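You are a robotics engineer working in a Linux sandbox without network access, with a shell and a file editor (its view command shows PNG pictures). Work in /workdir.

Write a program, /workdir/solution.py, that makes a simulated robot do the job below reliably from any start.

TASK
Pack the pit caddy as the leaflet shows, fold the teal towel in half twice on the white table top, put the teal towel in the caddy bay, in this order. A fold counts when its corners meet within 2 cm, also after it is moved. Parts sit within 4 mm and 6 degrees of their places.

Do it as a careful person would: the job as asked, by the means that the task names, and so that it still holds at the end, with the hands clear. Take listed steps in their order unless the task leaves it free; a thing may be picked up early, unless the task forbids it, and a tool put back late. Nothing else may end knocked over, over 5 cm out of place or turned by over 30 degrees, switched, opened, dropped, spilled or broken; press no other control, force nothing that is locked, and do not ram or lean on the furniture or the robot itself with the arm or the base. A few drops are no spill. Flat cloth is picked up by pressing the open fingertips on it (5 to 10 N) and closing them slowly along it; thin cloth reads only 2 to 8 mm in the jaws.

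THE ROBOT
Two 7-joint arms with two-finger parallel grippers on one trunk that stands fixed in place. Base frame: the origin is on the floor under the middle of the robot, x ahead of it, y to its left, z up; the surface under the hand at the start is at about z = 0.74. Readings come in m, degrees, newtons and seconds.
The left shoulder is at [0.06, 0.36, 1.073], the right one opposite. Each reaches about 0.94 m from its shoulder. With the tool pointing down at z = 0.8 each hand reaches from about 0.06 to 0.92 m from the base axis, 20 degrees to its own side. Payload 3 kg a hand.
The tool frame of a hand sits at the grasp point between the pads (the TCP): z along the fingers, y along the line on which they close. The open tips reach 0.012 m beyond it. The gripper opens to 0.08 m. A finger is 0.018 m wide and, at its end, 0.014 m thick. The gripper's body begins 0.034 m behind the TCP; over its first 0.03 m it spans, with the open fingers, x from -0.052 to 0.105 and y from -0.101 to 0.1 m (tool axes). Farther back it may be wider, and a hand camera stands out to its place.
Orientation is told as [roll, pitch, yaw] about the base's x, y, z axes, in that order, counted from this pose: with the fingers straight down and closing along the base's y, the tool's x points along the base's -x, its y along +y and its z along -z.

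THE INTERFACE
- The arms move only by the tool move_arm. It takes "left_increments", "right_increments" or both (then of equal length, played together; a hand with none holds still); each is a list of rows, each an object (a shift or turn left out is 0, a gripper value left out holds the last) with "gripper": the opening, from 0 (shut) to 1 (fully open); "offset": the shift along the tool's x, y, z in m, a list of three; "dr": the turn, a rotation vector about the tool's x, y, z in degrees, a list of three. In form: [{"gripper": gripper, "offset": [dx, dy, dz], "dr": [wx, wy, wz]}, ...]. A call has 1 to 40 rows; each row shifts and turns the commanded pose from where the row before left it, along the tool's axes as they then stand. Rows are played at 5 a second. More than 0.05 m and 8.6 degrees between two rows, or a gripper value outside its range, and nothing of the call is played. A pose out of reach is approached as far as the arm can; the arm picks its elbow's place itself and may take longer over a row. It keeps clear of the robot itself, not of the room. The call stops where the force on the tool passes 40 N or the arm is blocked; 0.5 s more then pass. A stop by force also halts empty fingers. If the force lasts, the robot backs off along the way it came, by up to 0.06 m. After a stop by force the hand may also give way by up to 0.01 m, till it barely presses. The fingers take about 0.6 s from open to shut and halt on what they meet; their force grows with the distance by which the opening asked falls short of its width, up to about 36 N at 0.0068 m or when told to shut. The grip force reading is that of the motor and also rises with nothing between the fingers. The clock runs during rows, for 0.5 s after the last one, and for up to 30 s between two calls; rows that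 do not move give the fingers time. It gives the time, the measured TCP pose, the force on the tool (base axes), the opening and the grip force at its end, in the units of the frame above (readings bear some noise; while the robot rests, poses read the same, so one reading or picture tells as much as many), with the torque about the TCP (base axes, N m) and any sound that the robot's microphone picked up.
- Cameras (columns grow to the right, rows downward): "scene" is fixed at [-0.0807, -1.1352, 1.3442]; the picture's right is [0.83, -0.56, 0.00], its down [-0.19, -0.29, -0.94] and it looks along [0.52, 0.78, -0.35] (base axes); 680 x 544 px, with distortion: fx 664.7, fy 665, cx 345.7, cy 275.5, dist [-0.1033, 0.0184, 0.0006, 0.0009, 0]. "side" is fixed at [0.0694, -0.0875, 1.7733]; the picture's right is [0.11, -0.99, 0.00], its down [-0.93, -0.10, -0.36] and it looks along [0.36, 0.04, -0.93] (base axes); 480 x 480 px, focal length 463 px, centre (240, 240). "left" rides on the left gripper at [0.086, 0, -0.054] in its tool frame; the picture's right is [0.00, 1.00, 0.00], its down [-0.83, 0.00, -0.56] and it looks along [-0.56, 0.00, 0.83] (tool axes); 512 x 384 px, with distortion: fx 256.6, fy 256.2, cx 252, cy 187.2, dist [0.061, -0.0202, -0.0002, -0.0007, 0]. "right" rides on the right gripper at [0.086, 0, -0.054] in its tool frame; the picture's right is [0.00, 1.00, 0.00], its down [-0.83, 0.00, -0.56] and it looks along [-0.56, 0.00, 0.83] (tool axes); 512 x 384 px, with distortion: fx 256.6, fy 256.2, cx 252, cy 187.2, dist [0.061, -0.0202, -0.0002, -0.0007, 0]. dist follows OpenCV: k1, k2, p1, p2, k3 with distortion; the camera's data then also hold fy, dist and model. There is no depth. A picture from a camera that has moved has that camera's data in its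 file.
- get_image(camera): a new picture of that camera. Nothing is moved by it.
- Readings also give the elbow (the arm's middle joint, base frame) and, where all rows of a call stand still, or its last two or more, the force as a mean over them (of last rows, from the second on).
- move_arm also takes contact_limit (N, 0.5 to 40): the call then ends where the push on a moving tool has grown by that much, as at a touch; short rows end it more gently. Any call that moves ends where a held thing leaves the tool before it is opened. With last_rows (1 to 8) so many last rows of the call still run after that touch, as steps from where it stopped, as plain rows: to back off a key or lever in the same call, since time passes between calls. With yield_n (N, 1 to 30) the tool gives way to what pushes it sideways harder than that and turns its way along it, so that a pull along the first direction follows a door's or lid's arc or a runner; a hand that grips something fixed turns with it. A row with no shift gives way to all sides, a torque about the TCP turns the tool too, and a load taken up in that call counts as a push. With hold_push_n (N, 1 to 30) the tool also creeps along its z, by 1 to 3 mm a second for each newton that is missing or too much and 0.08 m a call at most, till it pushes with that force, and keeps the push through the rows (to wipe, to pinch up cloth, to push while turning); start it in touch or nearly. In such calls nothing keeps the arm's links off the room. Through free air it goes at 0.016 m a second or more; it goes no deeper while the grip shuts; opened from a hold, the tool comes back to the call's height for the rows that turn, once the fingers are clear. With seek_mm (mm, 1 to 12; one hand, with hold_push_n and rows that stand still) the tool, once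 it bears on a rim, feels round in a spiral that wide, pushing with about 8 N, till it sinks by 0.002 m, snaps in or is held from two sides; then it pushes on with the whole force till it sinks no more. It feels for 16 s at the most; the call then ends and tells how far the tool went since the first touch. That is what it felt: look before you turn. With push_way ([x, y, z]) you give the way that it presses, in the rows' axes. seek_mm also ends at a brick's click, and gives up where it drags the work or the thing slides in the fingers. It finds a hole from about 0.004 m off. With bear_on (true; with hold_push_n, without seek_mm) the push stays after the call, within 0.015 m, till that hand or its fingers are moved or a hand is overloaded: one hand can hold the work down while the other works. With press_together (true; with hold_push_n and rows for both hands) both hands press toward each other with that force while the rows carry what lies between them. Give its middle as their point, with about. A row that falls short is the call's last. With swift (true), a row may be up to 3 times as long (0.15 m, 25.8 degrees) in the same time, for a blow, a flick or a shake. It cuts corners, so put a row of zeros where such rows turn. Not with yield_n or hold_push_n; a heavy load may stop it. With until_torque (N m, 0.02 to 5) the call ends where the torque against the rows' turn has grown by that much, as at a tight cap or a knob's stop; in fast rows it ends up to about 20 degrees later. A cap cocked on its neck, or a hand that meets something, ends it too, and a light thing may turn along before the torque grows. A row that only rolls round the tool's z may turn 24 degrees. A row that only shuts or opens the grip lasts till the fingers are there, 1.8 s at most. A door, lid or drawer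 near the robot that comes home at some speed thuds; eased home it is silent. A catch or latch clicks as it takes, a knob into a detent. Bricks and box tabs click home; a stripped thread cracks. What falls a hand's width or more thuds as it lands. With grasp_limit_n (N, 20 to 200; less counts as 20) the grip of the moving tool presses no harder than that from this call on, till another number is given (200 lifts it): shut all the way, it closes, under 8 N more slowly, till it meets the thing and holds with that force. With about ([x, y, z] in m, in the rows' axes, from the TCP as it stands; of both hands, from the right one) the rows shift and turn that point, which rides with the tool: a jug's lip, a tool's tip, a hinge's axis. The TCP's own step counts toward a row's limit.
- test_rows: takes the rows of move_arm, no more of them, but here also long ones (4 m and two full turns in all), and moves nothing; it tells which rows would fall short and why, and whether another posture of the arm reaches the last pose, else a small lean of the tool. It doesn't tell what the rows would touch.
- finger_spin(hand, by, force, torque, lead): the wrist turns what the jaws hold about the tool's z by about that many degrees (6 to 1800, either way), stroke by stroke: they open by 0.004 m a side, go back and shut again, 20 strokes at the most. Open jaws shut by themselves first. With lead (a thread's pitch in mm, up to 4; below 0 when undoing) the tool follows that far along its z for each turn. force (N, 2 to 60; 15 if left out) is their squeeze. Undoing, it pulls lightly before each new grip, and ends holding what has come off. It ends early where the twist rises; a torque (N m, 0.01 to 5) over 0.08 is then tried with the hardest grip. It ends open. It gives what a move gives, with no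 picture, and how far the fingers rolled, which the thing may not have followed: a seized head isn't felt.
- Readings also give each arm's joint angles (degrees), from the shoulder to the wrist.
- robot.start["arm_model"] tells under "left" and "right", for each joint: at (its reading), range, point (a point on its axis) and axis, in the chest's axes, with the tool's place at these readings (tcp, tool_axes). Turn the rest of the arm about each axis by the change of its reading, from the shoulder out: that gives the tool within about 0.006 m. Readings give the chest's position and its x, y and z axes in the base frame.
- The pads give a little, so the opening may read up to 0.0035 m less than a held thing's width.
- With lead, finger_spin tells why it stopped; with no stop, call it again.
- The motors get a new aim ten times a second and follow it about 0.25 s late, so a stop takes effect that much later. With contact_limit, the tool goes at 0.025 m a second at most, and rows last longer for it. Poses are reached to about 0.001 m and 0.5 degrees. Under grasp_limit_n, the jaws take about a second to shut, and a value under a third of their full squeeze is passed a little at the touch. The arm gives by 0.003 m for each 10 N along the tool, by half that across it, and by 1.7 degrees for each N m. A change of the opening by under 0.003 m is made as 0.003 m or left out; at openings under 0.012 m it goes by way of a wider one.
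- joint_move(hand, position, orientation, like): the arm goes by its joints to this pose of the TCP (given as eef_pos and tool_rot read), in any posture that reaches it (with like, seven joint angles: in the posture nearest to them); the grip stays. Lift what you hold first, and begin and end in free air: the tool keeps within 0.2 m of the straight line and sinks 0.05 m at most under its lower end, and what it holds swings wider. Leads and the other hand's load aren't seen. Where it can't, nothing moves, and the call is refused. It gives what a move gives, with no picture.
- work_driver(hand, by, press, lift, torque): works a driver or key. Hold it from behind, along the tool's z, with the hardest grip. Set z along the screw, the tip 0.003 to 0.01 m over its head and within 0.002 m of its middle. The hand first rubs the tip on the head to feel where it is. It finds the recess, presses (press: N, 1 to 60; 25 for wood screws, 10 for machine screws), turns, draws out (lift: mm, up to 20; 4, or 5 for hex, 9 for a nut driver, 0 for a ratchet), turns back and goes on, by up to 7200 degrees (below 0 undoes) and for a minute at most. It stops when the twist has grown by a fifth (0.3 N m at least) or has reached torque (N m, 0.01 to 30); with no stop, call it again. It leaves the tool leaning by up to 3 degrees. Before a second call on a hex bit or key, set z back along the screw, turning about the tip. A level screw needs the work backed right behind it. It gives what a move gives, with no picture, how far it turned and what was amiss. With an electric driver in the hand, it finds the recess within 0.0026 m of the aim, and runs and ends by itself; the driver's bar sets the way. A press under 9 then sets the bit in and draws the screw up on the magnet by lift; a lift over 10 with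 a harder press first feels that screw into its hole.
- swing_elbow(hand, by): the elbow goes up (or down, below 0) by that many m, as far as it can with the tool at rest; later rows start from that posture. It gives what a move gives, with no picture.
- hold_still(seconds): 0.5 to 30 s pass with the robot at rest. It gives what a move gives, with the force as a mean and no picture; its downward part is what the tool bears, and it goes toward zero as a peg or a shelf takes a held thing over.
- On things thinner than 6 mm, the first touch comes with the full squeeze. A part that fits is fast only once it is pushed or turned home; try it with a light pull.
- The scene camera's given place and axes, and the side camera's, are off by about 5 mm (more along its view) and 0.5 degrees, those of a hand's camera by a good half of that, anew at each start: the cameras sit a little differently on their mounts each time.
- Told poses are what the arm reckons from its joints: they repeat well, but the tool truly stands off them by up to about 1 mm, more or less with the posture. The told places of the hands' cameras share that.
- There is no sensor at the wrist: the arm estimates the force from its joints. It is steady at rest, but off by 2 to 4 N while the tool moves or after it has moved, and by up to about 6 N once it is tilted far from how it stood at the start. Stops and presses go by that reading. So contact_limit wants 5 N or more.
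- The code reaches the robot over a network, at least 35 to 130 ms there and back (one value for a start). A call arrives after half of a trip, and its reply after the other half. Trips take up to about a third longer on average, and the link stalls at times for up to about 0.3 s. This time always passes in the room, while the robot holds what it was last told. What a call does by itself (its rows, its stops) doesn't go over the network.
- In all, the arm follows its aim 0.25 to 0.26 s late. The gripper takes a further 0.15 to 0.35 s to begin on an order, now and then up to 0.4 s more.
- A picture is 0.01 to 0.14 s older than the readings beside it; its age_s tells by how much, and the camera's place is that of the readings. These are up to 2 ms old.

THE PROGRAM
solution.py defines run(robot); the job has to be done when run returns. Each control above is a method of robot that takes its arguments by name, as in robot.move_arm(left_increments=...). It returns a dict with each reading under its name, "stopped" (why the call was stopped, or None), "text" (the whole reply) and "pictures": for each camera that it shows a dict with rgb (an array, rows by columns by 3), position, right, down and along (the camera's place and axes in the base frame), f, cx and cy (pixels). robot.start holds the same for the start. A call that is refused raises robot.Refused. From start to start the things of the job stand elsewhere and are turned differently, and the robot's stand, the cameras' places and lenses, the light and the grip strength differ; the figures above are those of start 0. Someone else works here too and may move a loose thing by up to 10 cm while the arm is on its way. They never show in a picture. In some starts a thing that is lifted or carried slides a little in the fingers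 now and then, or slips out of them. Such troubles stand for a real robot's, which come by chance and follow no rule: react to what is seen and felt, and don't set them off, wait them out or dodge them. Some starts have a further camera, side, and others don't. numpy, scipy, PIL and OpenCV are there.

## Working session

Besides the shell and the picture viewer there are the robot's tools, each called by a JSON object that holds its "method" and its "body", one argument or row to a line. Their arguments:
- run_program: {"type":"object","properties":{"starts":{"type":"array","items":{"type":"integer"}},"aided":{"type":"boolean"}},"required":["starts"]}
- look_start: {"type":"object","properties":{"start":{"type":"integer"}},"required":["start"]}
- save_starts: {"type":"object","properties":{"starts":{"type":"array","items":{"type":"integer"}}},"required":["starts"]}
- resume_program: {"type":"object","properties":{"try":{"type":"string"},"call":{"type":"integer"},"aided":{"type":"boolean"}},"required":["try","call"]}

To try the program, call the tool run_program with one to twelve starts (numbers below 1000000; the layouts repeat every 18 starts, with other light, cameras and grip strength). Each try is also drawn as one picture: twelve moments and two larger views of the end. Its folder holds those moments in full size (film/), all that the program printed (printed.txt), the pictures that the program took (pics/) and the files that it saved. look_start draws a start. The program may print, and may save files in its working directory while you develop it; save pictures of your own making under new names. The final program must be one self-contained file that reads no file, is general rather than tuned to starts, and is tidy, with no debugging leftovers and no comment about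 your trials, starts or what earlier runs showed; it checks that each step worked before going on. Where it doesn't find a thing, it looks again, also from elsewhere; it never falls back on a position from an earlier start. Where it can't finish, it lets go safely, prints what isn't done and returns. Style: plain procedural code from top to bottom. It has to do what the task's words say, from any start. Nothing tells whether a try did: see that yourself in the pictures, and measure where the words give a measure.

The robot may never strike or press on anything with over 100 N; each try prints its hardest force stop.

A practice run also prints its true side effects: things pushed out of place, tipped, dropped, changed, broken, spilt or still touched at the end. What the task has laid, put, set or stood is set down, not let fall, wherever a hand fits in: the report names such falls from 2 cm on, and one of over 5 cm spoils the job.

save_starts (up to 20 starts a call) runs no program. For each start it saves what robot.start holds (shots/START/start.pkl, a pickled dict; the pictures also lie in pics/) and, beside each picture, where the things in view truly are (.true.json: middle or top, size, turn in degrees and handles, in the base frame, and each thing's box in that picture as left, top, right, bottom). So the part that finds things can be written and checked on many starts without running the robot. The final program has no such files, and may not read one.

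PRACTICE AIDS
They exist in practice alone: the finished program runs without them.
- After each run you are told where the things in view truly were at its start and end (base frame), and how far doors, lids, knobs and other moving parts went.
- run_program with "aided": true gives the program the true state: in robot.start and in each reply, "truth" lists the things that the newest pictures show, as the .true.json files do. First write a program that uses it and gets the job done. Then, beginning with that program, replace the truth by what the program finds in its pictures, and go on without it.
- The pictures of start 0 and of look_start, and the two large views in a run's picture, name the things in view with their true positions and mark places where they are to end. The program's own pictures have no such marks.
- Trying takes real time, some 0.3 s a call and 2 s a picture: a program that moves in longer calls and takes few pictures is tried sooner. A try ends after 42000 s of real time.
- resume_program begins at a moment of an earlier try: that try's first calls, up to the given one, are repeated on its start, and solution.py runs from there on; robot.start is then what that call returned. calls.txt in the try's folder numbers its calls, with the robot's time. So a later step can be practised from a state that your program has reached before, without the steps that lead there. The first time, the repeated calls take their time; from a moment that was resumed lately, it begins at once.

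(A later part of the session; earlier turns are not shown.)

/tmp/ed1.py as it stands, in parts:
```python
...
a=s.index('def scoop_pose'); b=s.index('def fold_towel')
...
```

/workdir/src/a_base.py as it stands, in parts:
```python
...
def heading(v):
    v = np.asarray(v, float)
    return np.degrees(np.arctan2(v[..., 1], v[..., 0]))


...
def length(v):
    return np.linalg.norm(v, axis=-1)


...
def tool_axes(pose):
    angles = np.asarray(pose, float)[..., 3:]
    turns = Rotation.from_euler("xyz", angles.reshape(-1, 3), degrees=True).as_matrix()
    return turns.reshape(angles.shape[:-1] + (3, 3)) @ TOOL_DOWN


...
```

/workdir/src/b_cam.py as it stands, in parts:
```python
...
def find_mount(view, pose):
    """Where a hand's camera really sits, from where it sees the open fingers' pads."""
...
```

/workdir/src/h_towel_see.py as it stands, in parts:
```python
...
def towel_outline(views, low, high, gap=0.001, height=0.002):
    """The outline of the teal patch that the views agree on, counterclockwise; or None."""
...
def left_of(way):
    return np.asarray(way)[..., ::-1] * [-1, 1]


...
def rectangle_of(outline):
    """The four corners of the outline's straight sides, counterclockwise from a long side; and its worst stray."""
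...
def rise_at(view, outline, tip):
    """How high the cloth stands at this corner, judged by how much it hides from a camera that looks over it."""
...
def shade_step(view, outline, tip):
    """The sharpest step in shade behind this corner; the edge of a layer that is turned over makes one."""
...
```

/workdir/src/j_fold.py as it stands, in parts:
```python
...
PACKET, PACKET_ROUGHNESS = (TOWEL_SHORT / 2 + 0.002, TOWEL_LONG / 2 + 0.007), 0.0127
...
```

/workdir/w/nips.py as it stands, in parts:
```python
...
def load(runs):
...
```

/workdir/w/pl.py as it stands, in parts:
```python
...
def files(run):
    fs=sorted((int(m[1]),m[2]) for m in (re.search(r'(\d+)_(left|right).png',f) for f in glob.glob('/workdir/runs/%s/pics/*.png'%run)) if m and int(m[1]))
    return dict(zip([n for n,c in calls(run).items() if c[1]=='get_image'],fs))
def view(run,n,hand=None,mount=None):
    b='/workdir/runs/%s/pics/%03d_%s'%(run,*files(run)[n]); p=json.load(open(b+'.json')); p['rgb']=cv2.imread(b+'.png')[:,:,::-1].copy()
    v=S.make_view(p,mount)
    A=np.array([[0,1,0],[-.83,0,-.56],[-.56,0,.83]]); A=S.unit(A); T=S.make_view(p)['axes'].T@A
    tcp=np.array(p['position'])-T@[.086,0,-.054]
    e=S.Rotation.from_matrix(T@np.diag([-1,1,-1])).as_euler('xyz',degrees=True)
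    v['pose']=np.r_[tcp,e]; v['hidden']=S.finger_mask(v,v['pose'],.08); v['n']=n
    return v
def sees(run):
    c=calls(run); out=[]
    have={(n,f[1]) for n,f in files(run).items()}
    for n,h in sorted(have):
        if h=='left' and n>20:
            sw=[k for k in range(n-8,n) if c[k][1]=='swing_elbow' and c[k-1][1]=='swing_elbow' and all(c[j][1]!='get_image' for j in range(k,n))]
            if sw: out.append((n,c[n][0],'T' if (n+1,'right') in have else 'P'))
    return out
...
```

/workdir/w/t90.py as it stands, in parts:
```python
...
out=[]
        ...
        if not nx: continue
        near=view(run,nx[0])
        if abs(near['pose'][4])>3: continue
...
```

```bash
cd /workdir/w && sed -i 's/10\[1-9\]/10[1-5]/' t86.py && python3 t86.py | grep -v 'nips 1' | cut -c1-170; sed -n '/^def first_looks/,/^def [a-eg-z]/p' ../src/*.py; sed -n '/^def find_mount/,/^$/p' ../src/*.py | head -12; for b in 095 100 103; do sed -n '/^def take_cloth/,/^def [a-su-z]/p;/^def take_corner/,/^$/p' src_bak_$b/i_towel.py | head -16; done
```

```text
104_95 l loop 0.60 -0.12 out   62 strip 20 34 nips 2 retry 2 w 2.7 80.0  | GIVEUP 
103_85 l loop 0.62 -0.12 out   60 strip  5 52 nips 2 retry 0 w 3.1 12.0 way  81 L 0.32 -0.28 y  -9 R 0.43 -0.30 | t188 False
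105_110 l loop 0.56 -0.12 out   59 strip  5  7 nips 2 retry 0 w 3.5 3.8  | GIVEUP 
105_110 l loop 0.55 -0.11 out   60 strip  6 13 nips 3 retry 0 w 6.2 5.4  | GIVEUP 
104_87 l loop 0.60 -0.07 out   61 strip  2 13 nips 2 retry 0 w 3.6 4.4 way  80 L 0.32 -0.28 y -10 R 0.43 -0.30 | t26 t22 False
104_91 r loop 0.44 -0.26 out -150 strip 12 15 nips 2 retry 0 w 3.2 4.0 way  80 L 0.31 -0.38 y -10 R 0.43 -0.40 | t29 t25 False
105_113 r loop 0.44 -0.26 out -150 strip  7  9 nips 2 retry 1 w 3.5 3.5 way  80 L 0.31 -0.38 y -10 R 0.43 -0.40 | t95 False
103_82 r loop 0.44 -0.11 out -160 strip  9 50 nips 3 retry 2 w 3.3 79.9  | GIVEUP 
104_99 r loop 0.44 -0.11 out -159 strip  9 27 nips 3 retry 0 w 3.9 4.3 way  90 L 0.30 -0.24 y   0 R 0.41 -0.24 | t12 t13 b19 False
def first_looks(robot):
    """Calibrates the hands' cameras and finds the caddy and the leaflet."""
    views = []
    for left_y, right_y in ((0.33, -0.20), (0.55, -0.05), (0.10, -0.45)):
        hop(robot, {hand: [0.52, y, state["table"] + 0.38, 0, 25, 0] for hand, y in zip(HANDS, (left_y, right_y))},
            opening=0.08)
        for hand in HANDS:
            if hand not in state["mount"]:
                view = make_view(robot.get_image(camera=hand)["pictures"][hand])
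                mount, share = find_mount(view, state["pose"][hand])
                if share > 0.6:
                    state["mount"][hand] = mount
            views.append(look(robot, hand))
        state["caddy"] = find_caddy(views[-2:])
        if state["caddy"] is not None and len(state["mount"]) == 2:
            break
    if state["caddy"] is None:
        raise Unfinished("the caddy was not found, so nothing is packed or folded")
    x, y = state["caddy"][:2]
    state["walls"] = np.array([x, y]) + ROOM
    views = []
    for aside in (-0.05, 0.08, -0.2):
        hop(robot, {"left": [x + 0.08, y + aside, state["table"] + 0.33, 0, -25, 0], "right": rest_pose("right")})
        views.append(look(robot, "left"))
        state["leaflet"] = find_leaflet(views)
        if state["leaflet"] is not None:
            return
    raise Unfinished("the leaflet was not found, so nothing is packed or folded")


def follow_caddy(view, search=True):
    """Measures the caddy anew in this view; False if it can't be made out."""
    frame, share = refit_caddy([view], state["caddy"])
    if share < 0.55:
        frame = find_caddy([view]) if search else None
    if frame is not None:
        state["caddy"] = frame
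    return frame is not None


def viewpoints():
def find_mount(view, pose):
    """Where a hand's camera really sits, from where it sees the open fingers' pads."""
    axes = tool_axes(pose)
    edges = [(pose[:3] + segment(a, b, 10) * [1, side, 1] @ axes.T, axes @ np.multiply(way, [1, side, 1]) / 1000)
             for side in (-1, 1) for a, b, way in PAD_EDGES]
    points = np.vstack([line for line, _ in edges])
    ways = np.vstack([np.tile(way, (10, 1)) for _, way in edges])
    across = np.arange(-0.008, 0.0081, 0.001)
    shifts = lattice(across, across, np.arange(-0.012, 0.0121, 0.0015))
    moved = points - (shifts @ view["axes"])[:, None]
    level = np.log(layer(view, "bright") + 0.05)
    steps = sample(level, project(view, moved + ways)) - sample(level, project(view, moved - ways))
def take_cloth(robot, poses):
    """Pinches the cloth with each hand at its pose; lets go again unless all of them get hold of it."""
    for hand, pose in poses.items():
        for _ in range(3):
            if nip(robot, {hand: pose}):
                break
            leave_cloth(robot, [hand], NIP_OPENING)
        else:
            leave_cloth(robot, list(poses))
            return False
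    return True


def pair_merit(outline, first, second):
def take_cloth(robot, poses, scoops):
    """Pinches the cloth with each hand at its pose; lets go again unless all of them get hold of it.

    A scooped hem that reads thick is only wedged between the fingers, and is taken anew.
    """
    for hand, pose in poses.items():
        for thickest in (0.007 if hand in scoops else 1, 1, 1):
            if nip(robot, {hand: pose}) and state["width"][hand] < thickest:
                break
            leave_cloth(robot, [hand], NIP_OPENING)
        else:
            leave_cloth(robot, list(poses))
            return False
    return True


def take_cloth(robot, poses, scoops):
    """Pinches the cloth with each hand at its pose; lets go again unless all of them get hold of it.

    A scooped hem that reads thick is only wedged between the fingers, and is taken anew.
    """
    for hand, pose in poses.items():
        for thickest in (0.007 if hand in scoops else 1, 1, 1):
            if nip(robot, {hand: pose}) and state["width"][hand] < thickest:
                break
            leave_cloth(robot, [hand], NIP_OPENING)
        else:
            leave_cloth(robot, list(poses))
            return False
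    return True
```

```bash
cd /workdir/w && cat > t93.py <<'E'
import re,glob,numpy as np
def arr(s): return np.array([float(x) for x in re.findall(r'-?\d+\.?\d*(?:e-?\d+)?',s)])
rows=[]
for d in sorted(glob.glob('/workdir/runs/10[2-5]_*')):
    Ls=re.split(r'\n(?= *\d+ +\d+\.\d )',open(d+'/log.txt').read())
    for i,l in enumerate(Ls):
        if '> take_ridge' not in l: continue
        first=l.split()[4]; a=arr(l[l.index('['):]); 
        j=next(k for k in range(i,len(Ls)) if ' nip ' in Ls[k])
        mv=[b for b in Ls[i:j] if b.split()[2] in('move','STOP')]
        e=[b for b in Ls[:i] if ' edge_near ' in b][-1]; e=arr(e[e.index('['):]); sh=(e[4:6]-e[:2])@e[2:4]
        v0=arr(mv[0][mv[0].index('[%s,'%first[0]):]); v=arr(mv[1][mv[1].index('[%s,'%first[0]):])
        rows.append((v[6],'%s %s %.2f %5.2f sh %4.1f %s z %.1f F %s | %s %.1fs z %.1f F %s w %.1f rot %s dxy %.1f'%(d[-12:].replace('start',''),first[0],*a[:2],sh*1000,mv[0].split()[2][0],(v0[2]-.74)*1000,v0[5],mv[1].split()[2][0],float(mv[1].split()[1])-float(mv[0].split()[1]),(v[2]-.74)*1000,v[3:6],v[6]*1000,v[10:12],(v[:2]-v0[:2])@a[2:4]*1000)))
for r in sorted(rows): print(r[1])
E
python3 t93.py; cat > t94.py <<'E'
from pl import *
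import pickle
M={}
for s in range(126,138):
    run='107_start%d'%s
    for n,h in ((2,'left'),(4,'right')):
        n=[k for k,f in files(run).items() if f[1]==h][0]
        v=view(run,n); p=v['pose'].copy(); p[3:]=[0,25,0]; p[:3]=v['at']-S.tool_axes(p)@[.086,0,-.054] if 0 else [.52,.33 if h=='left' else -.2,1.12]; del v['hidden']
        M[s,h],sh=S.find_mount(v,p); print(s,h,M[s,h]*[1000,1000,1000,1,1,1],round(sh,2),(v['pose']-p)*[1000,1000,1000,1,1,1])
pickle.dump(M,open('m107.pkl','wb'))
E
python3 t94.py | head -8
```

```text
/103_82 r 0.44 -0.11 sh -8.5 m z 18.7 F 3.6 | m 1.6s z 16.6 F [0.4 1.4 4.3] w 0.0 rot [  0. -15.] dxy 0.2
/103_85 l 0.62 -0.12 sh -1.0 m z 19.4 F 0.1 | m 1.6s z 16.0 F [ 2.1 -1.   5.1] w 0.0 rot [  0.  -14.6] dxy 0.1
/104_91 r 0.44 -0.26 sh -6.0 m z 18.1 F 1.4 | m 1.6s z 15.7 F [-0.5  0.5  1.5] w 0.0 rot [ -0.2 -14.9] dxy 0.4
/104_99 r 0.44 -0.11 sh -8.5 m z 19.1 F 2.6 | m 1.5s z 16.0 F [1.3 1.6 5.2] w 0.0 rot [  0. -15.] dxy -0.1
105_113 r 0.44 -0.26 sh -4.5 m z 18.6 F 3.4 | m 1.6s z 15.8 F [0.1 0.  3.8] w 0.0 rot [  0.  -15.1] dxy 0.1
105_110 l 0.55 -0.11 sh  2.0 m z 19.0 F 2.5 | m 1.5s z 14.5 F [ 1.5 -1.3  4.9] w 1.6 rot [  0.3 -15. ] dxy -0.4
105_110 l 0.56 -0.12 sh  1.4 m z 19.2 F 1.7 | m 1.6s z 14.5 F [-1.2 -0.8  6.2] w 1.6 rot [  0.2 -15.1] dxy -0.2
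/104_95 l 0.60 -0.12 sh -3.5 m z 19.1 F -0.9 | m 1.6s z 15.2 F [ 1.3 -1.2  5.3] w 1.8 rot [  0.1 -15. ] dxy -0.3
/104_87 l 0.60 -0.07 sh -1.5 m z 19.3 F -2.2 | m 1.6s z 15.4 F [1.4 0.1 3.7] w 2.4 rot [ -0.1 -14.9] dxy -0.0
/103_85 l 0.60 -0.08 sh -5.9 m z 18.5 F 2.0 | m 1.5s z 16.7 F [-1.7  0.9  6.3] w 2.9 rot [ -0.1 -14.9] dxy -0.2
/104_92 r 0.41 -0.21 sh -6.5 m z 19.5 F 1.3 | m 1.5s z 16.1 F [-0.9 -1.2  2.7] w 2.9 rot [  0.1 -15. ] dxy 1.1
/104_99 l 0.55 -0.07 sh -1.9 m z 18.9 F 0.7 | m 1.6s z 16.0 F [0.3 0.3 3.3] w 3.0 rot [  0.2 -14.6] dxy 0.1
105_116 l 0.54  0.03 sh -2.1 m z 18.3 F 0.2 | m 1.6s z 15.7 F [ 0.  -1.4  4.4] w 3.1 rot [  0.2 -15.1] dxy 0.4
/102_75 l 0.67  0.07 sh -10.9 m z 19.8 F -0.8 | m 1.5s z 15.9 F [1.8 3.4 4.5] w 3.2 rot [ -0.2 -14.8] dxy 0.3
/104_87 l 0.58 -0.07 sh -3.5 m z 18.0 F -0.4 | m 1.6s z 16.1 F [ 0.6 -2.   5.5] w 3.2 rot [  0.1 -15. ] dxy 0.6
/104_90 l 0.60 -0.12 sh -2.0 m z 19.2 F -0.1 | m 1.7s z 15.4 F [0.2 0.5 5.8] w 3.2 rot [ -0.1 -15.1] dxy 0.1
/104_99 l 0.55 -0.07 sh -3.5 m z 18.9 F 0.3 | m 1.6s z 16.3 F [ 1.4 -0.5  4.8] w 3.2 rot [  0.2 -15. ] dxy -0.2
105_122 l 0.68  0.01 sh -6.5 m z 19.1 F 1.0 | m 1.5s z 16.1 F [-1.1  0.1  7.6] w 3.2 rot [  0.2 -15. ] dxy 0.7
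/103_84 l 0.55 -0.08 sh -4.5 m z 18.8 F -2.1 | m 1.6s z 15.0 F [0.  0.  5.3] w 3.3 rot [  0.2 -14.8] dxy -0.1
/102_76 r 0.61 -0.21 sh -5.4 m z 18.5 F 1.5 | m 1.7s z 16.1 F [0.3 0.9 5.7] w 3.4 rot [  0.1 -14.9] dxy 1.0
/104_88 r 0.67 -0.06 sh -3.6 m z 19.0 F 0.9 | m 1.5s z 15.3 F [ 0.4 -2.3  6.4] w 3.4 rot [ -0.2 -14.7] dxy -0.1
/103_85 r 0.41 -0.11 sh -7.5 m z 18.8 F 0.4 | m 1.6s z 15.7 F [-0.2  0.4  6.1] w 3.6 rot [  0.2 -14.9] dxy 0.2
/104_91 l 0.60 -0.12 sh  2.1 m z 19.7 F -2.5 | m 2.4s z 14.7 F [0.6 2.  4.2] w 3.6 rot [  0.2 -15. ] dxy -0.5
105_109 r 0.42 -0.24 sh -6.5 m z 18.3 F 0.8 | m 1.6s z 15.2 F [-5.3  2.4 17.9] w 3.6 rot [  0.1 -14.8] dxy 0.3
/103_81 l 0.55 -0.07 sh  0.0 m z 19.6 F 0.1 | m 1.6s z 13.9 F [-0.8  0.7  5.3] w 3.9 rot [  0.  -14.6] dxy -0.0
/104_95 l 0.60 -0.12 sh -1.5 m z 18.7 F 2.2 | m 1.6s z 15.9 F [0.6 0.5 5.6] w 3.9 rot [  0.  -15.2] dxy -0.0
105_114 r 0.43 -0.03 sh  1.9 m z 18.9 F -0.1 | m 1.6s z 14.4 F [-0.6 -2.6  5.6] w 4.0 rot [  0.1 -15.1] dxy -0.2
105_117 l 0.55 -0.07 sh -4.9 m z 18.4 F 2.0 | m 1.6s z 15.8 F [-0.2  0.3  5.5] w 4.1 rot [  0.1 -14.9] dxy -0.3
105_124 r 0.46 -0.05 sh -0.5 m z 18.3 F -0.1 | m 1.7s z 15.3 F [1.1 1.9 5.1] w 4.1 rot [ -0.1 -15.3] dxy 0.5
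/102_71 l 0.60 -0.12 sh -2.5 m z 18.7 F 0.3 | m 1.7s z 15.2 F [-0.6  0.9  5.3] w 4.2 rot [  0.  -15.4] dxy 0.0
/102_71 r 0.60 -0.21 sh -7.4 m z 19.3 F 0.0 | m 1.6s z 15.9 F [0.5 0.4 5.2] w 4.2 rot [ -0.2 -14.5] dxy 1.2
/102_74 l 0.55 -0.12 sh -3.0 m z 18.5 F 1.3 | m 1.7s z 14.8 F [0.1 0.  5.7] w 4.2 rot [ -0.1 -14.7] dxy -0.3
/103_85 r 0.41 -0.11 sh -9.0 m z 18.7 F 1.1 | m 1.8s z 16.2 F [0.2 2.  0.7] w 4.3 rot [  0.1 -14.6] dxy 1.2
/104_83 r 0.44 -0.10 sh -5.5 m z 19.3 F 0.6 | m 1.6s z 15.8 F [-1.6  0.1  9.8] w 4.3 rot [  0.1 -14.9] dxy 0.3
/104_93 l 0.44  0.05 sh -6.9 m z 18.8 F -0.5 | m 1.6s z 16.0 F [ 1.1 -0.9  5.9] w 4.3 rot [ -0.1 -15.1] dxy -0.9
/102_78 r 0.44 -0.03 sh -4.0 m z 18.9 F 0.6 | m 1.6s z 15.6 F [-0.3  0.4  5. ] w 4.4 rot [  0.  -15.1] dxy -0.1
/103_84 l 0.55 -0.07 sh  1.5 m z 19.3 F -3.2 | m 1.6s z 14.1 F [-2.5  0.3  5.6] w 4.4 rot [  0.3 -15.3] dxy -0.1
/103_86 l 0.65  0.02 sh -8.0 m z 19.7 F -0.6 | m 1.5s z 15.7 F [-1.9  1.1  5.3] w 4.4 rot [ -0.2 -14.8] dxy 0.1
/104_89 l 0.61 -0.12 sh -3.4 m z 19.1 F 1.3 | m 1.5s z 16.0 F [0.7 0.7 5.5] w 4.4 rot [  0.2 -14.8] dxy 0.6
105_110 r 0.40 -0.16 sh  1.9 m z 19.2 F -0.4 | m 1.6s z 14.2 F [ 0.8 -0.8  6.5] w 4.6 rot [  0.1 -14.7] dxy -0.0
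105_116 l 0.55  0.03 sh -3.5 m z 18.9 F 0.9 | m 1.5s z 15.8 F [0.5 0.2 5.3] w 4.6 rot [  0.2 -14.6] dxy 0.2
105_124 r 0.47 -0.05 sh -7.5 m z 19.5 F 0.4 | m 1.6s z 16.3 F [ 0.6 -0.1  5.5] w 4.6 rot [  0.  -15.2] dxy 0.0
105_111 l 0.41  0.11 sh -7.5 m z 19.2 F 1.1 | m 1.6s z 15.7 F [ 1.3 -1.4  5.3] w 4.7 rot [ -0.4 -14.9] dxy -0.1
/104_88 r 0.46 -0.04 sh -6.5 m z 19.0 F 0.7 | m 1.5s z 15.1 F [ 1.3 -2.   5.5] w 4.8 rot [  0.  -14.8] dxy -0.4
/104_88 r 0.46 -0.05 sh -1.1 m z 19.0 F -1.0 | m 1.6s z 13.8 F [-0.6 -0.6  6.4] w 4.8 rot [  0.5 -14.9] dxy -0.5
/102_72 l 0.60 -0.15 sh -5.6 m z 19.1 F -1.3 | m 1.6s z 15.8 F [-2.5  0.7  5.6] w 5.1 rot [  0.2 -15. ] dxy 0.1
105_120 l 0.55 -0.12 sh -1.0 m z 18.4 F 1.4 | m 1.6s z 16.2 F [-0.6  1.4  5.7] w 5.1 rot [  0.1 -15. ] dxy -0.2
105_120 l 0.56 -0.13 sh -4.0 m z 18.2 F 1.5 | m 1.6s z 16.6 F [-0.8  1.2  4.6] w 5.1 rot [  0.4 -14.9] dxy -0.2
105_109 r 0.41 -0.24 sh  2.0 m z 18.1 F -1.9 | m 1.6s z 14.6 F [-0.5 -0.2  0.4] w 5.2 rot [ -0.1 -14.8] dxy 0.4
/103_80 r 0.44 -0.03 sh -7.5 m z 19.0 F 0.5 | m 1.6s z 16.2 F [0.3 1.7 5.6] w 5.4 rot [ -0.1 -14.9] dxy 0.2
/104_95 l 0.60 -0.12 sh -4.0 m z 18.3 F 0.2 | m 1.6s z 16.0 F [0.5 0.3 5.4] w 6.0 rot [ -0.1 -14.8] dxy 0.2
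/103_70 r 0.67 -0.08 sh -7.0 m z 19.3 F -0.8 | m 1.5s z 15.8 F [-2.  -2.   6.5] w 6.2 rot [  0.  -14.7] dxy 0.9
104_102 r 0.49 -0.33 sh -5.5 m z 19.0 F 0.1 | S 1.5s z 16.5 F [ 2.8 -1.6  0.4] w 39.1 rot [  0.  -14.9] dxy 1.3
126 left [ 1.202  0.381  9.609  0.     0.    -0.109] 0.94 [-0.806 -0.946  0.761  0.092 -0.049 -0.033]
126 right [-0.559  3.679  0.183  0.     0.     0.008] 0.84 [ 0.866 -0.988  1.373 -0.176 -0.165 -0.026]
127 left [ 2.229  1.414 -5.008  0.     0.     0.308] 0.88 [-0.542 -0.409  1.168 -0.003 -0.159 -0.002]
127 right [ 1.995 -1.163 -0.81   0.     0.    -0.076] 0.84 [ 1.056  0.44   0.267 -0.124 -0.159 -0.05 ]
128 left [ 1.684  1.203 -4.808  0.     0.     0.478] 1.0 [-0.599 -0.821  0.596 -0.147 -0.188  0.023]
128 right [-1.294 -1.107  1.559  0.     0.    -0.341] 0.99 [ 1.061  0.385  0.135  0.042 -0.229 -0.06 ]
129 left [-0.879 -1.473  2.478  0.     0.     0.156] 0.91 [-0.452  1.458  1.561  0.125 -0.153  0.148]
129 right [ 0.623 -2.066  1.113  0.     0.    -0.058] 0.8 [ 1.403  1.876  0.393  0.072 -0.392  0.219]
```

```bash
cd /workdir/w && python3 t94.py >/dev/null && sed -i "s/^out=\[\]/out=[]; M=pickle.load(open('m107.pkl','rb'))/; s/view(run,nx\[0\])/view(run,nx[0],mount=M[s,'left'])/; s/v=view(run,n);/v=view(run,n,mount=M[s,'left']);/" t90.py && python3 t90.py; cat > t95.py <<'E'
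from pl import *
import pickle
M=pickle.load(open('m107.pkl','rb'))
from multiprocessing import Pool
def f(s):
    run='107_start%d'%s; ss=sees(run); out=[]
    try: pre=pickle.load(open('pl_107_%d.pkl'%s,'rb'))[1]
    except Exception: pre=None
    for i,(n,t,k) in enumerate(ss):
        if pre and pre[i][1] is not None and k=='T':
            c,st=S.rectangle_of(pre[i][1]); L=S.length(np.roll(c,-1,0)-c)
            if np.abs(L-[.392,.137]*2).max()>.03 or st>.03: continue
        if k=='P' and ss[i-1][2]=='P': continue
        vs=[view(run,n,mount=M[s,'left'])]+([view(run,n+1,mount=M[s,'right'])] if k=='T' else [])
        mid=vs[0]['at'][:2]
        o=S.towel_outline(vs,np.array([.2,-.55]),np.array([.9,.35]),height=.002 if k=='T' else .004)
        if o is None: continue
        c,st=S.rectangle_of(o); L=S.length(np.roll(c,-1,0)-c)
        if k=='P': out.append('%d %d   PACKET %s ~%.0f next %s'%(s,n,(L*1000).round(),st*1000,ss[i+1][2])); continue
        if np.abs(L-[.392,.137]*2).max()>.03 or st>.03: continue
        r=[]
        for tip in c:
            sl=max(vs,key=lambda v:S.length(v['at'][:2]-tip)/(v['at'][2]-.74))
            r.append('%3.0f/%4.1f/%4.1f'%(1000*max(S.shade_step(v,o,tip) for v in vs),1000*S.rise_at(sl,o,tip),1000*S.length(o-tip).min()))
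        out.append('%d %d strip %s ~%2.0f h%4.0f  %s'%(s,n,(L*1000).round(),st*1000,S.heading(-S.left_of(c[1]-c[0])),'  '.join(r)))
    return out
with Pool() as p:
    for r in p.map(f,range(126,138),1): print('\n'.join(l for l in r if 'PACKET' in l)); open('t95.txt','a').write('\n'.join(r)+'\n')
E
rm -f t95.txt; time python3 t95.py
```

```text
126 1560 h 0.065 shade 0.029 0.022 rise 11.5 lack 0.8 [ 0.478 -0.214] [199. 139. 201. 138.]
126 1584 h 0.066 shade 0.025 0.020 rise 19.5 lack 0.8 [0.473 0.082] [203. 141. 203. 140.]
126 2115 h 0.065 shade 0.025 0.022 rise 14.5 lack 4.1 [ 0.485 -0.22 ] [204. 137. 195. 138.]
126 2135 h 0.066 shade 0.015 0.018 rise 15.5 lack 3.0 [ 0.498 -0.246] [199. 140. 202. 139.]
126 2155 h 0.066 shade 0.018 0.022 rise 15.0 lack 3.7 [ 0.508 -0.256] [200. 143. 202. 138.]
126 3037 h 0.065 shade 0.027 0.029 rise 7.5 lack 2.7 [ 0.48  -0.213] [201. 143. 200. 137.]
126 3061 h 0.065 shade 0.030 0.028 rise 13.0 lack 2.5 [0.473 0.076] [202. 143. 203. 138.]
127 732 h 0.066 shade 0.044 0.024 rise 6.5 lack 4.6 [ 0.486 -0.217] [201. 138. 202. 138.]
127 755 h 0.065 shade 0.028 0.026 rise 9.5 lack 4.8 [0.474 0.082] [204. 140. 202. 140.]
128 1312 h 0.064 shade 0.027 0.020 rise 14.0 lack 1.2 [ 0.429 -0.16 ] [200. 140. 201. 137.]
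128 1332 h 0.065 shade 0.027 0.024 rise 12.5 lack 0.2 [ 0.443 -0.176] [195. 142. 201. 138.]
128 1352 h 0.065 shade 0.031 0.026 rise 11.0 lack 0.5 [ 0.45  -0.186] [195. 142. 200. 138.]
128 1377 h 0.066 shade 0.032 0.023 rise 19.5 lack 1.5 [0.423 0.13 ] [201. 143. 204. 137.]
128 2321 h 0.066 shade 0.042 0.027 rise 20.0 lack 2.1 [ 0.46  -0.151] [202. 138. 200. 141.]
128 2340 h 0.065 shade 0.043 0.040 rise 12.0 lack 3.2 [ 0.501 -0.185] [202. 147. 200. 136.]
128 2362 h 0.066 shade 0.048 0.026 rise 16.0 lack 3.4 [0.437 0.134] [203. 144. 200. 138.]
129 765 h 0.065 shade 0.021 0.031 rise 9.5 lack 2.7 [0.372 0.078] [199. 136. 197. 138.]
129 788 h 0.065 shade 0.019 0.017 rise 15.5 lack 2.4 [0.331 0.383] [203. 139. 203. 139.]
129 1069 h 0.065 shade 0.028 0.041 rise 8.5 lack 2.3 [0.376 0.077] [199. 137. 200. 137.]
129 1092 h 0.064 shade 0.029 0.022 rise 15.0 lack 1.5 [0.33  0.383] [203. 139. 201. 140.]
130 2030 h 0.065 shade 0.033 0.027 rise 13.5 lack 7.1 [ 0.485 -0.203] [202. 142. 198. 136.]
130 2050 h 0.065 shade 0.027 0.024 rise 9.0 lack 7.1 [ 0.5   -0.235] [197. 138. 202. 140.]
130 2074 h 0.065 shade 0.021 0.019 rise 16.5 lack 2.5 [0.482 0.086] [203. 140. 203. 139.]
131 1689 h 0.065 shade 0.040 0.024 rise 10.0 lack 5.1 [ 0.544 -0.151] [202. 141. 200. 137.]
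131 1713 h 0.066 shade 0.035 0.027 rise 15.0 lack 3.8 [0.475 0.082] [203. 142. 203. 138.]
132 907 h 0.065 shade 0.027 0.024 rise 17.0 lack 1.0 [0.286 0.037] [199. 142. 201. 137.]
132 930 h 0.066 shade 0.025 0.027 rise 17.5 lack 1.0 [ 0.264 -0.   ] [200. 147. 197. 135.]
132 1197 h 0.066 shade 0.050 0.026 rise 11.0 lack 10.9 [0.493 0.073] [203. 145. 200. 137.]
132 1218 h 0.066 shade 0.028 0.016 rise 13.0 lack 3.9 [0.431 0.338] [203. 142. 203. 138.]
133 1187 h 0.065 shade 0.030 0.033 rise 11.0 lack 11.6 [ 0.34  -0.073] [199. 145. 198. 138.]
133 1210 h 0.066 shade 0.115 0.038 rise 12.5 lack 8.5 [0.335 0.233] [204. 147. 202. 138.]
134 851 h 0.065 shade 0.027 0.041 rise 16.0 lack 0.6 [0.356 0.026] [199. 142. 199. 136.]
134 872 h 0.065 shade 0.033 0.042 rise 14.0 lack 0.7 [0.351 0.007] [199. 146. 196. 137.]
134 893 h 0.065 shade 0.031 0.041 rise 14.0 lack 0.7 [ 0.347 -0.008] [200. 148. 198. 137.]
134 1593 h 0.065 shade 0.045 0.037 rise 25.0 lack 2.1 [0.342 0.022] [201. 140. 199. 138.]
134 1614 h 0.066 shade 0.060 0.082 rise 18.5 lack 2.8 [ 0.326 -0.022] [204. 149. 200. 139.]
134 1894 h 0.065 shade 0.074 0.091 rise 16.5 lack 1.6 [0.352 0.024] [201. 137. 201. 137.]
134 1915 h 0.064 shade 0.046 0.057 rise 14.0 lack 2.3 [ 0.343 -0.007] [205. 141. 198. 138.]
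134 1936 h 0.065 shade 0.040 0.059 rise 12.5 lack 2.2 [ 0.336 -0.031] [206. 144. 199. 138.]
135 520 h 0.064 shade 0.017 0.016 rise 6.5 lack 2.6 [ 0.436 -0.064] [199. 140. 199. 137.]
135 542 h 0.066 shade 0.020 0.017 rise 10.0 lack 2.5 [0.434 0.235] [203. 143. 203. 138.]
136 569 h 0.065 shade 0.026 0.021 rise 7.5 lack 4.5 [ 0.472 -0.068] [199. 141. 200. 138.]
136 591 h 0.065 shade 0.035 0.022 rise 11.0 lack 4.5 [0.471 0.23 ] [203. 142. 206. 139.]
137 982 h 0.066 shade 0.029 0.029 rise 14.5 lack 1.7 [ 0.49 -0.11] [197. 140. 199. 137.]
137 1002 h 0.065 shade 0.027 0.025 rise 11.5 lack 0.7 [ 0.499 -0.121] [196. 142. 198. 137.]
137 1023 h 0.065 shade 0.025 0.020 rise 15.5 lack 1.6 [0.478 0.189] [203. 146. 204. 139.]
126 1089   PACKET [200. 148. 212. 140.] ~7 next T
126 1541   PACKET [202. 135. 203. 139.] ~5 next P
126 2096   PACKET [204. 139. 196. 135.] ~4 next P
126 2785   PACKET [225. 202. 192. 133.] ~19 next T
126 3018   PACKET [202. 144. 196. 137.] ~5 next P
127 713   PACKET [200. 140. 204. 138.] ~6 next P
128 1291   PACKET [198. 140. 202. 138.] ~5 next P
128 2297   PACKET [204. 139. 203. 140.] ~9 next P
129 747   PACKET [200. 138. 198. 137.] ~3 next P
129 1052   PACKET [198. 137. 202. 138.] ~3 next P
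130 2011   PACKET [202. 143. 200. 135.] ~6 next P
131 1670   PACKET [202. 140. 200. 138.] ~5 next P
132 889   PACKET [198. 141. 201. 137.] ~4 next P
132 1180   PACKET [206. 137. 200. 137.] ~7 next P
133 812   PACKET [205. 150. 198. 137.] ~11 next T
133 1170   PACKET [195. 145. 203. 136.] ~8 next P
134 834   PACKET [198. 140. 200. 137.] ~5 next P
134 1575   PACKET [201. 138. 203. 136.] ~7 next P
134 1877   PACKET [200. 135. 203. 138.] ~5 next P
134 2680   PACKET [227. 182. 194. 130.] ~33 next T
135 502   PACKET [201. 140. 198. 137.] ~3 next P
136 552   PACKET [202. 140. 197. 137.] ~4 next P
137 963   PACKET [198. 140. 203. 138.] ~3 next P
real	0m20.312s
user	0m38.574s
sys	0m1.519s
```

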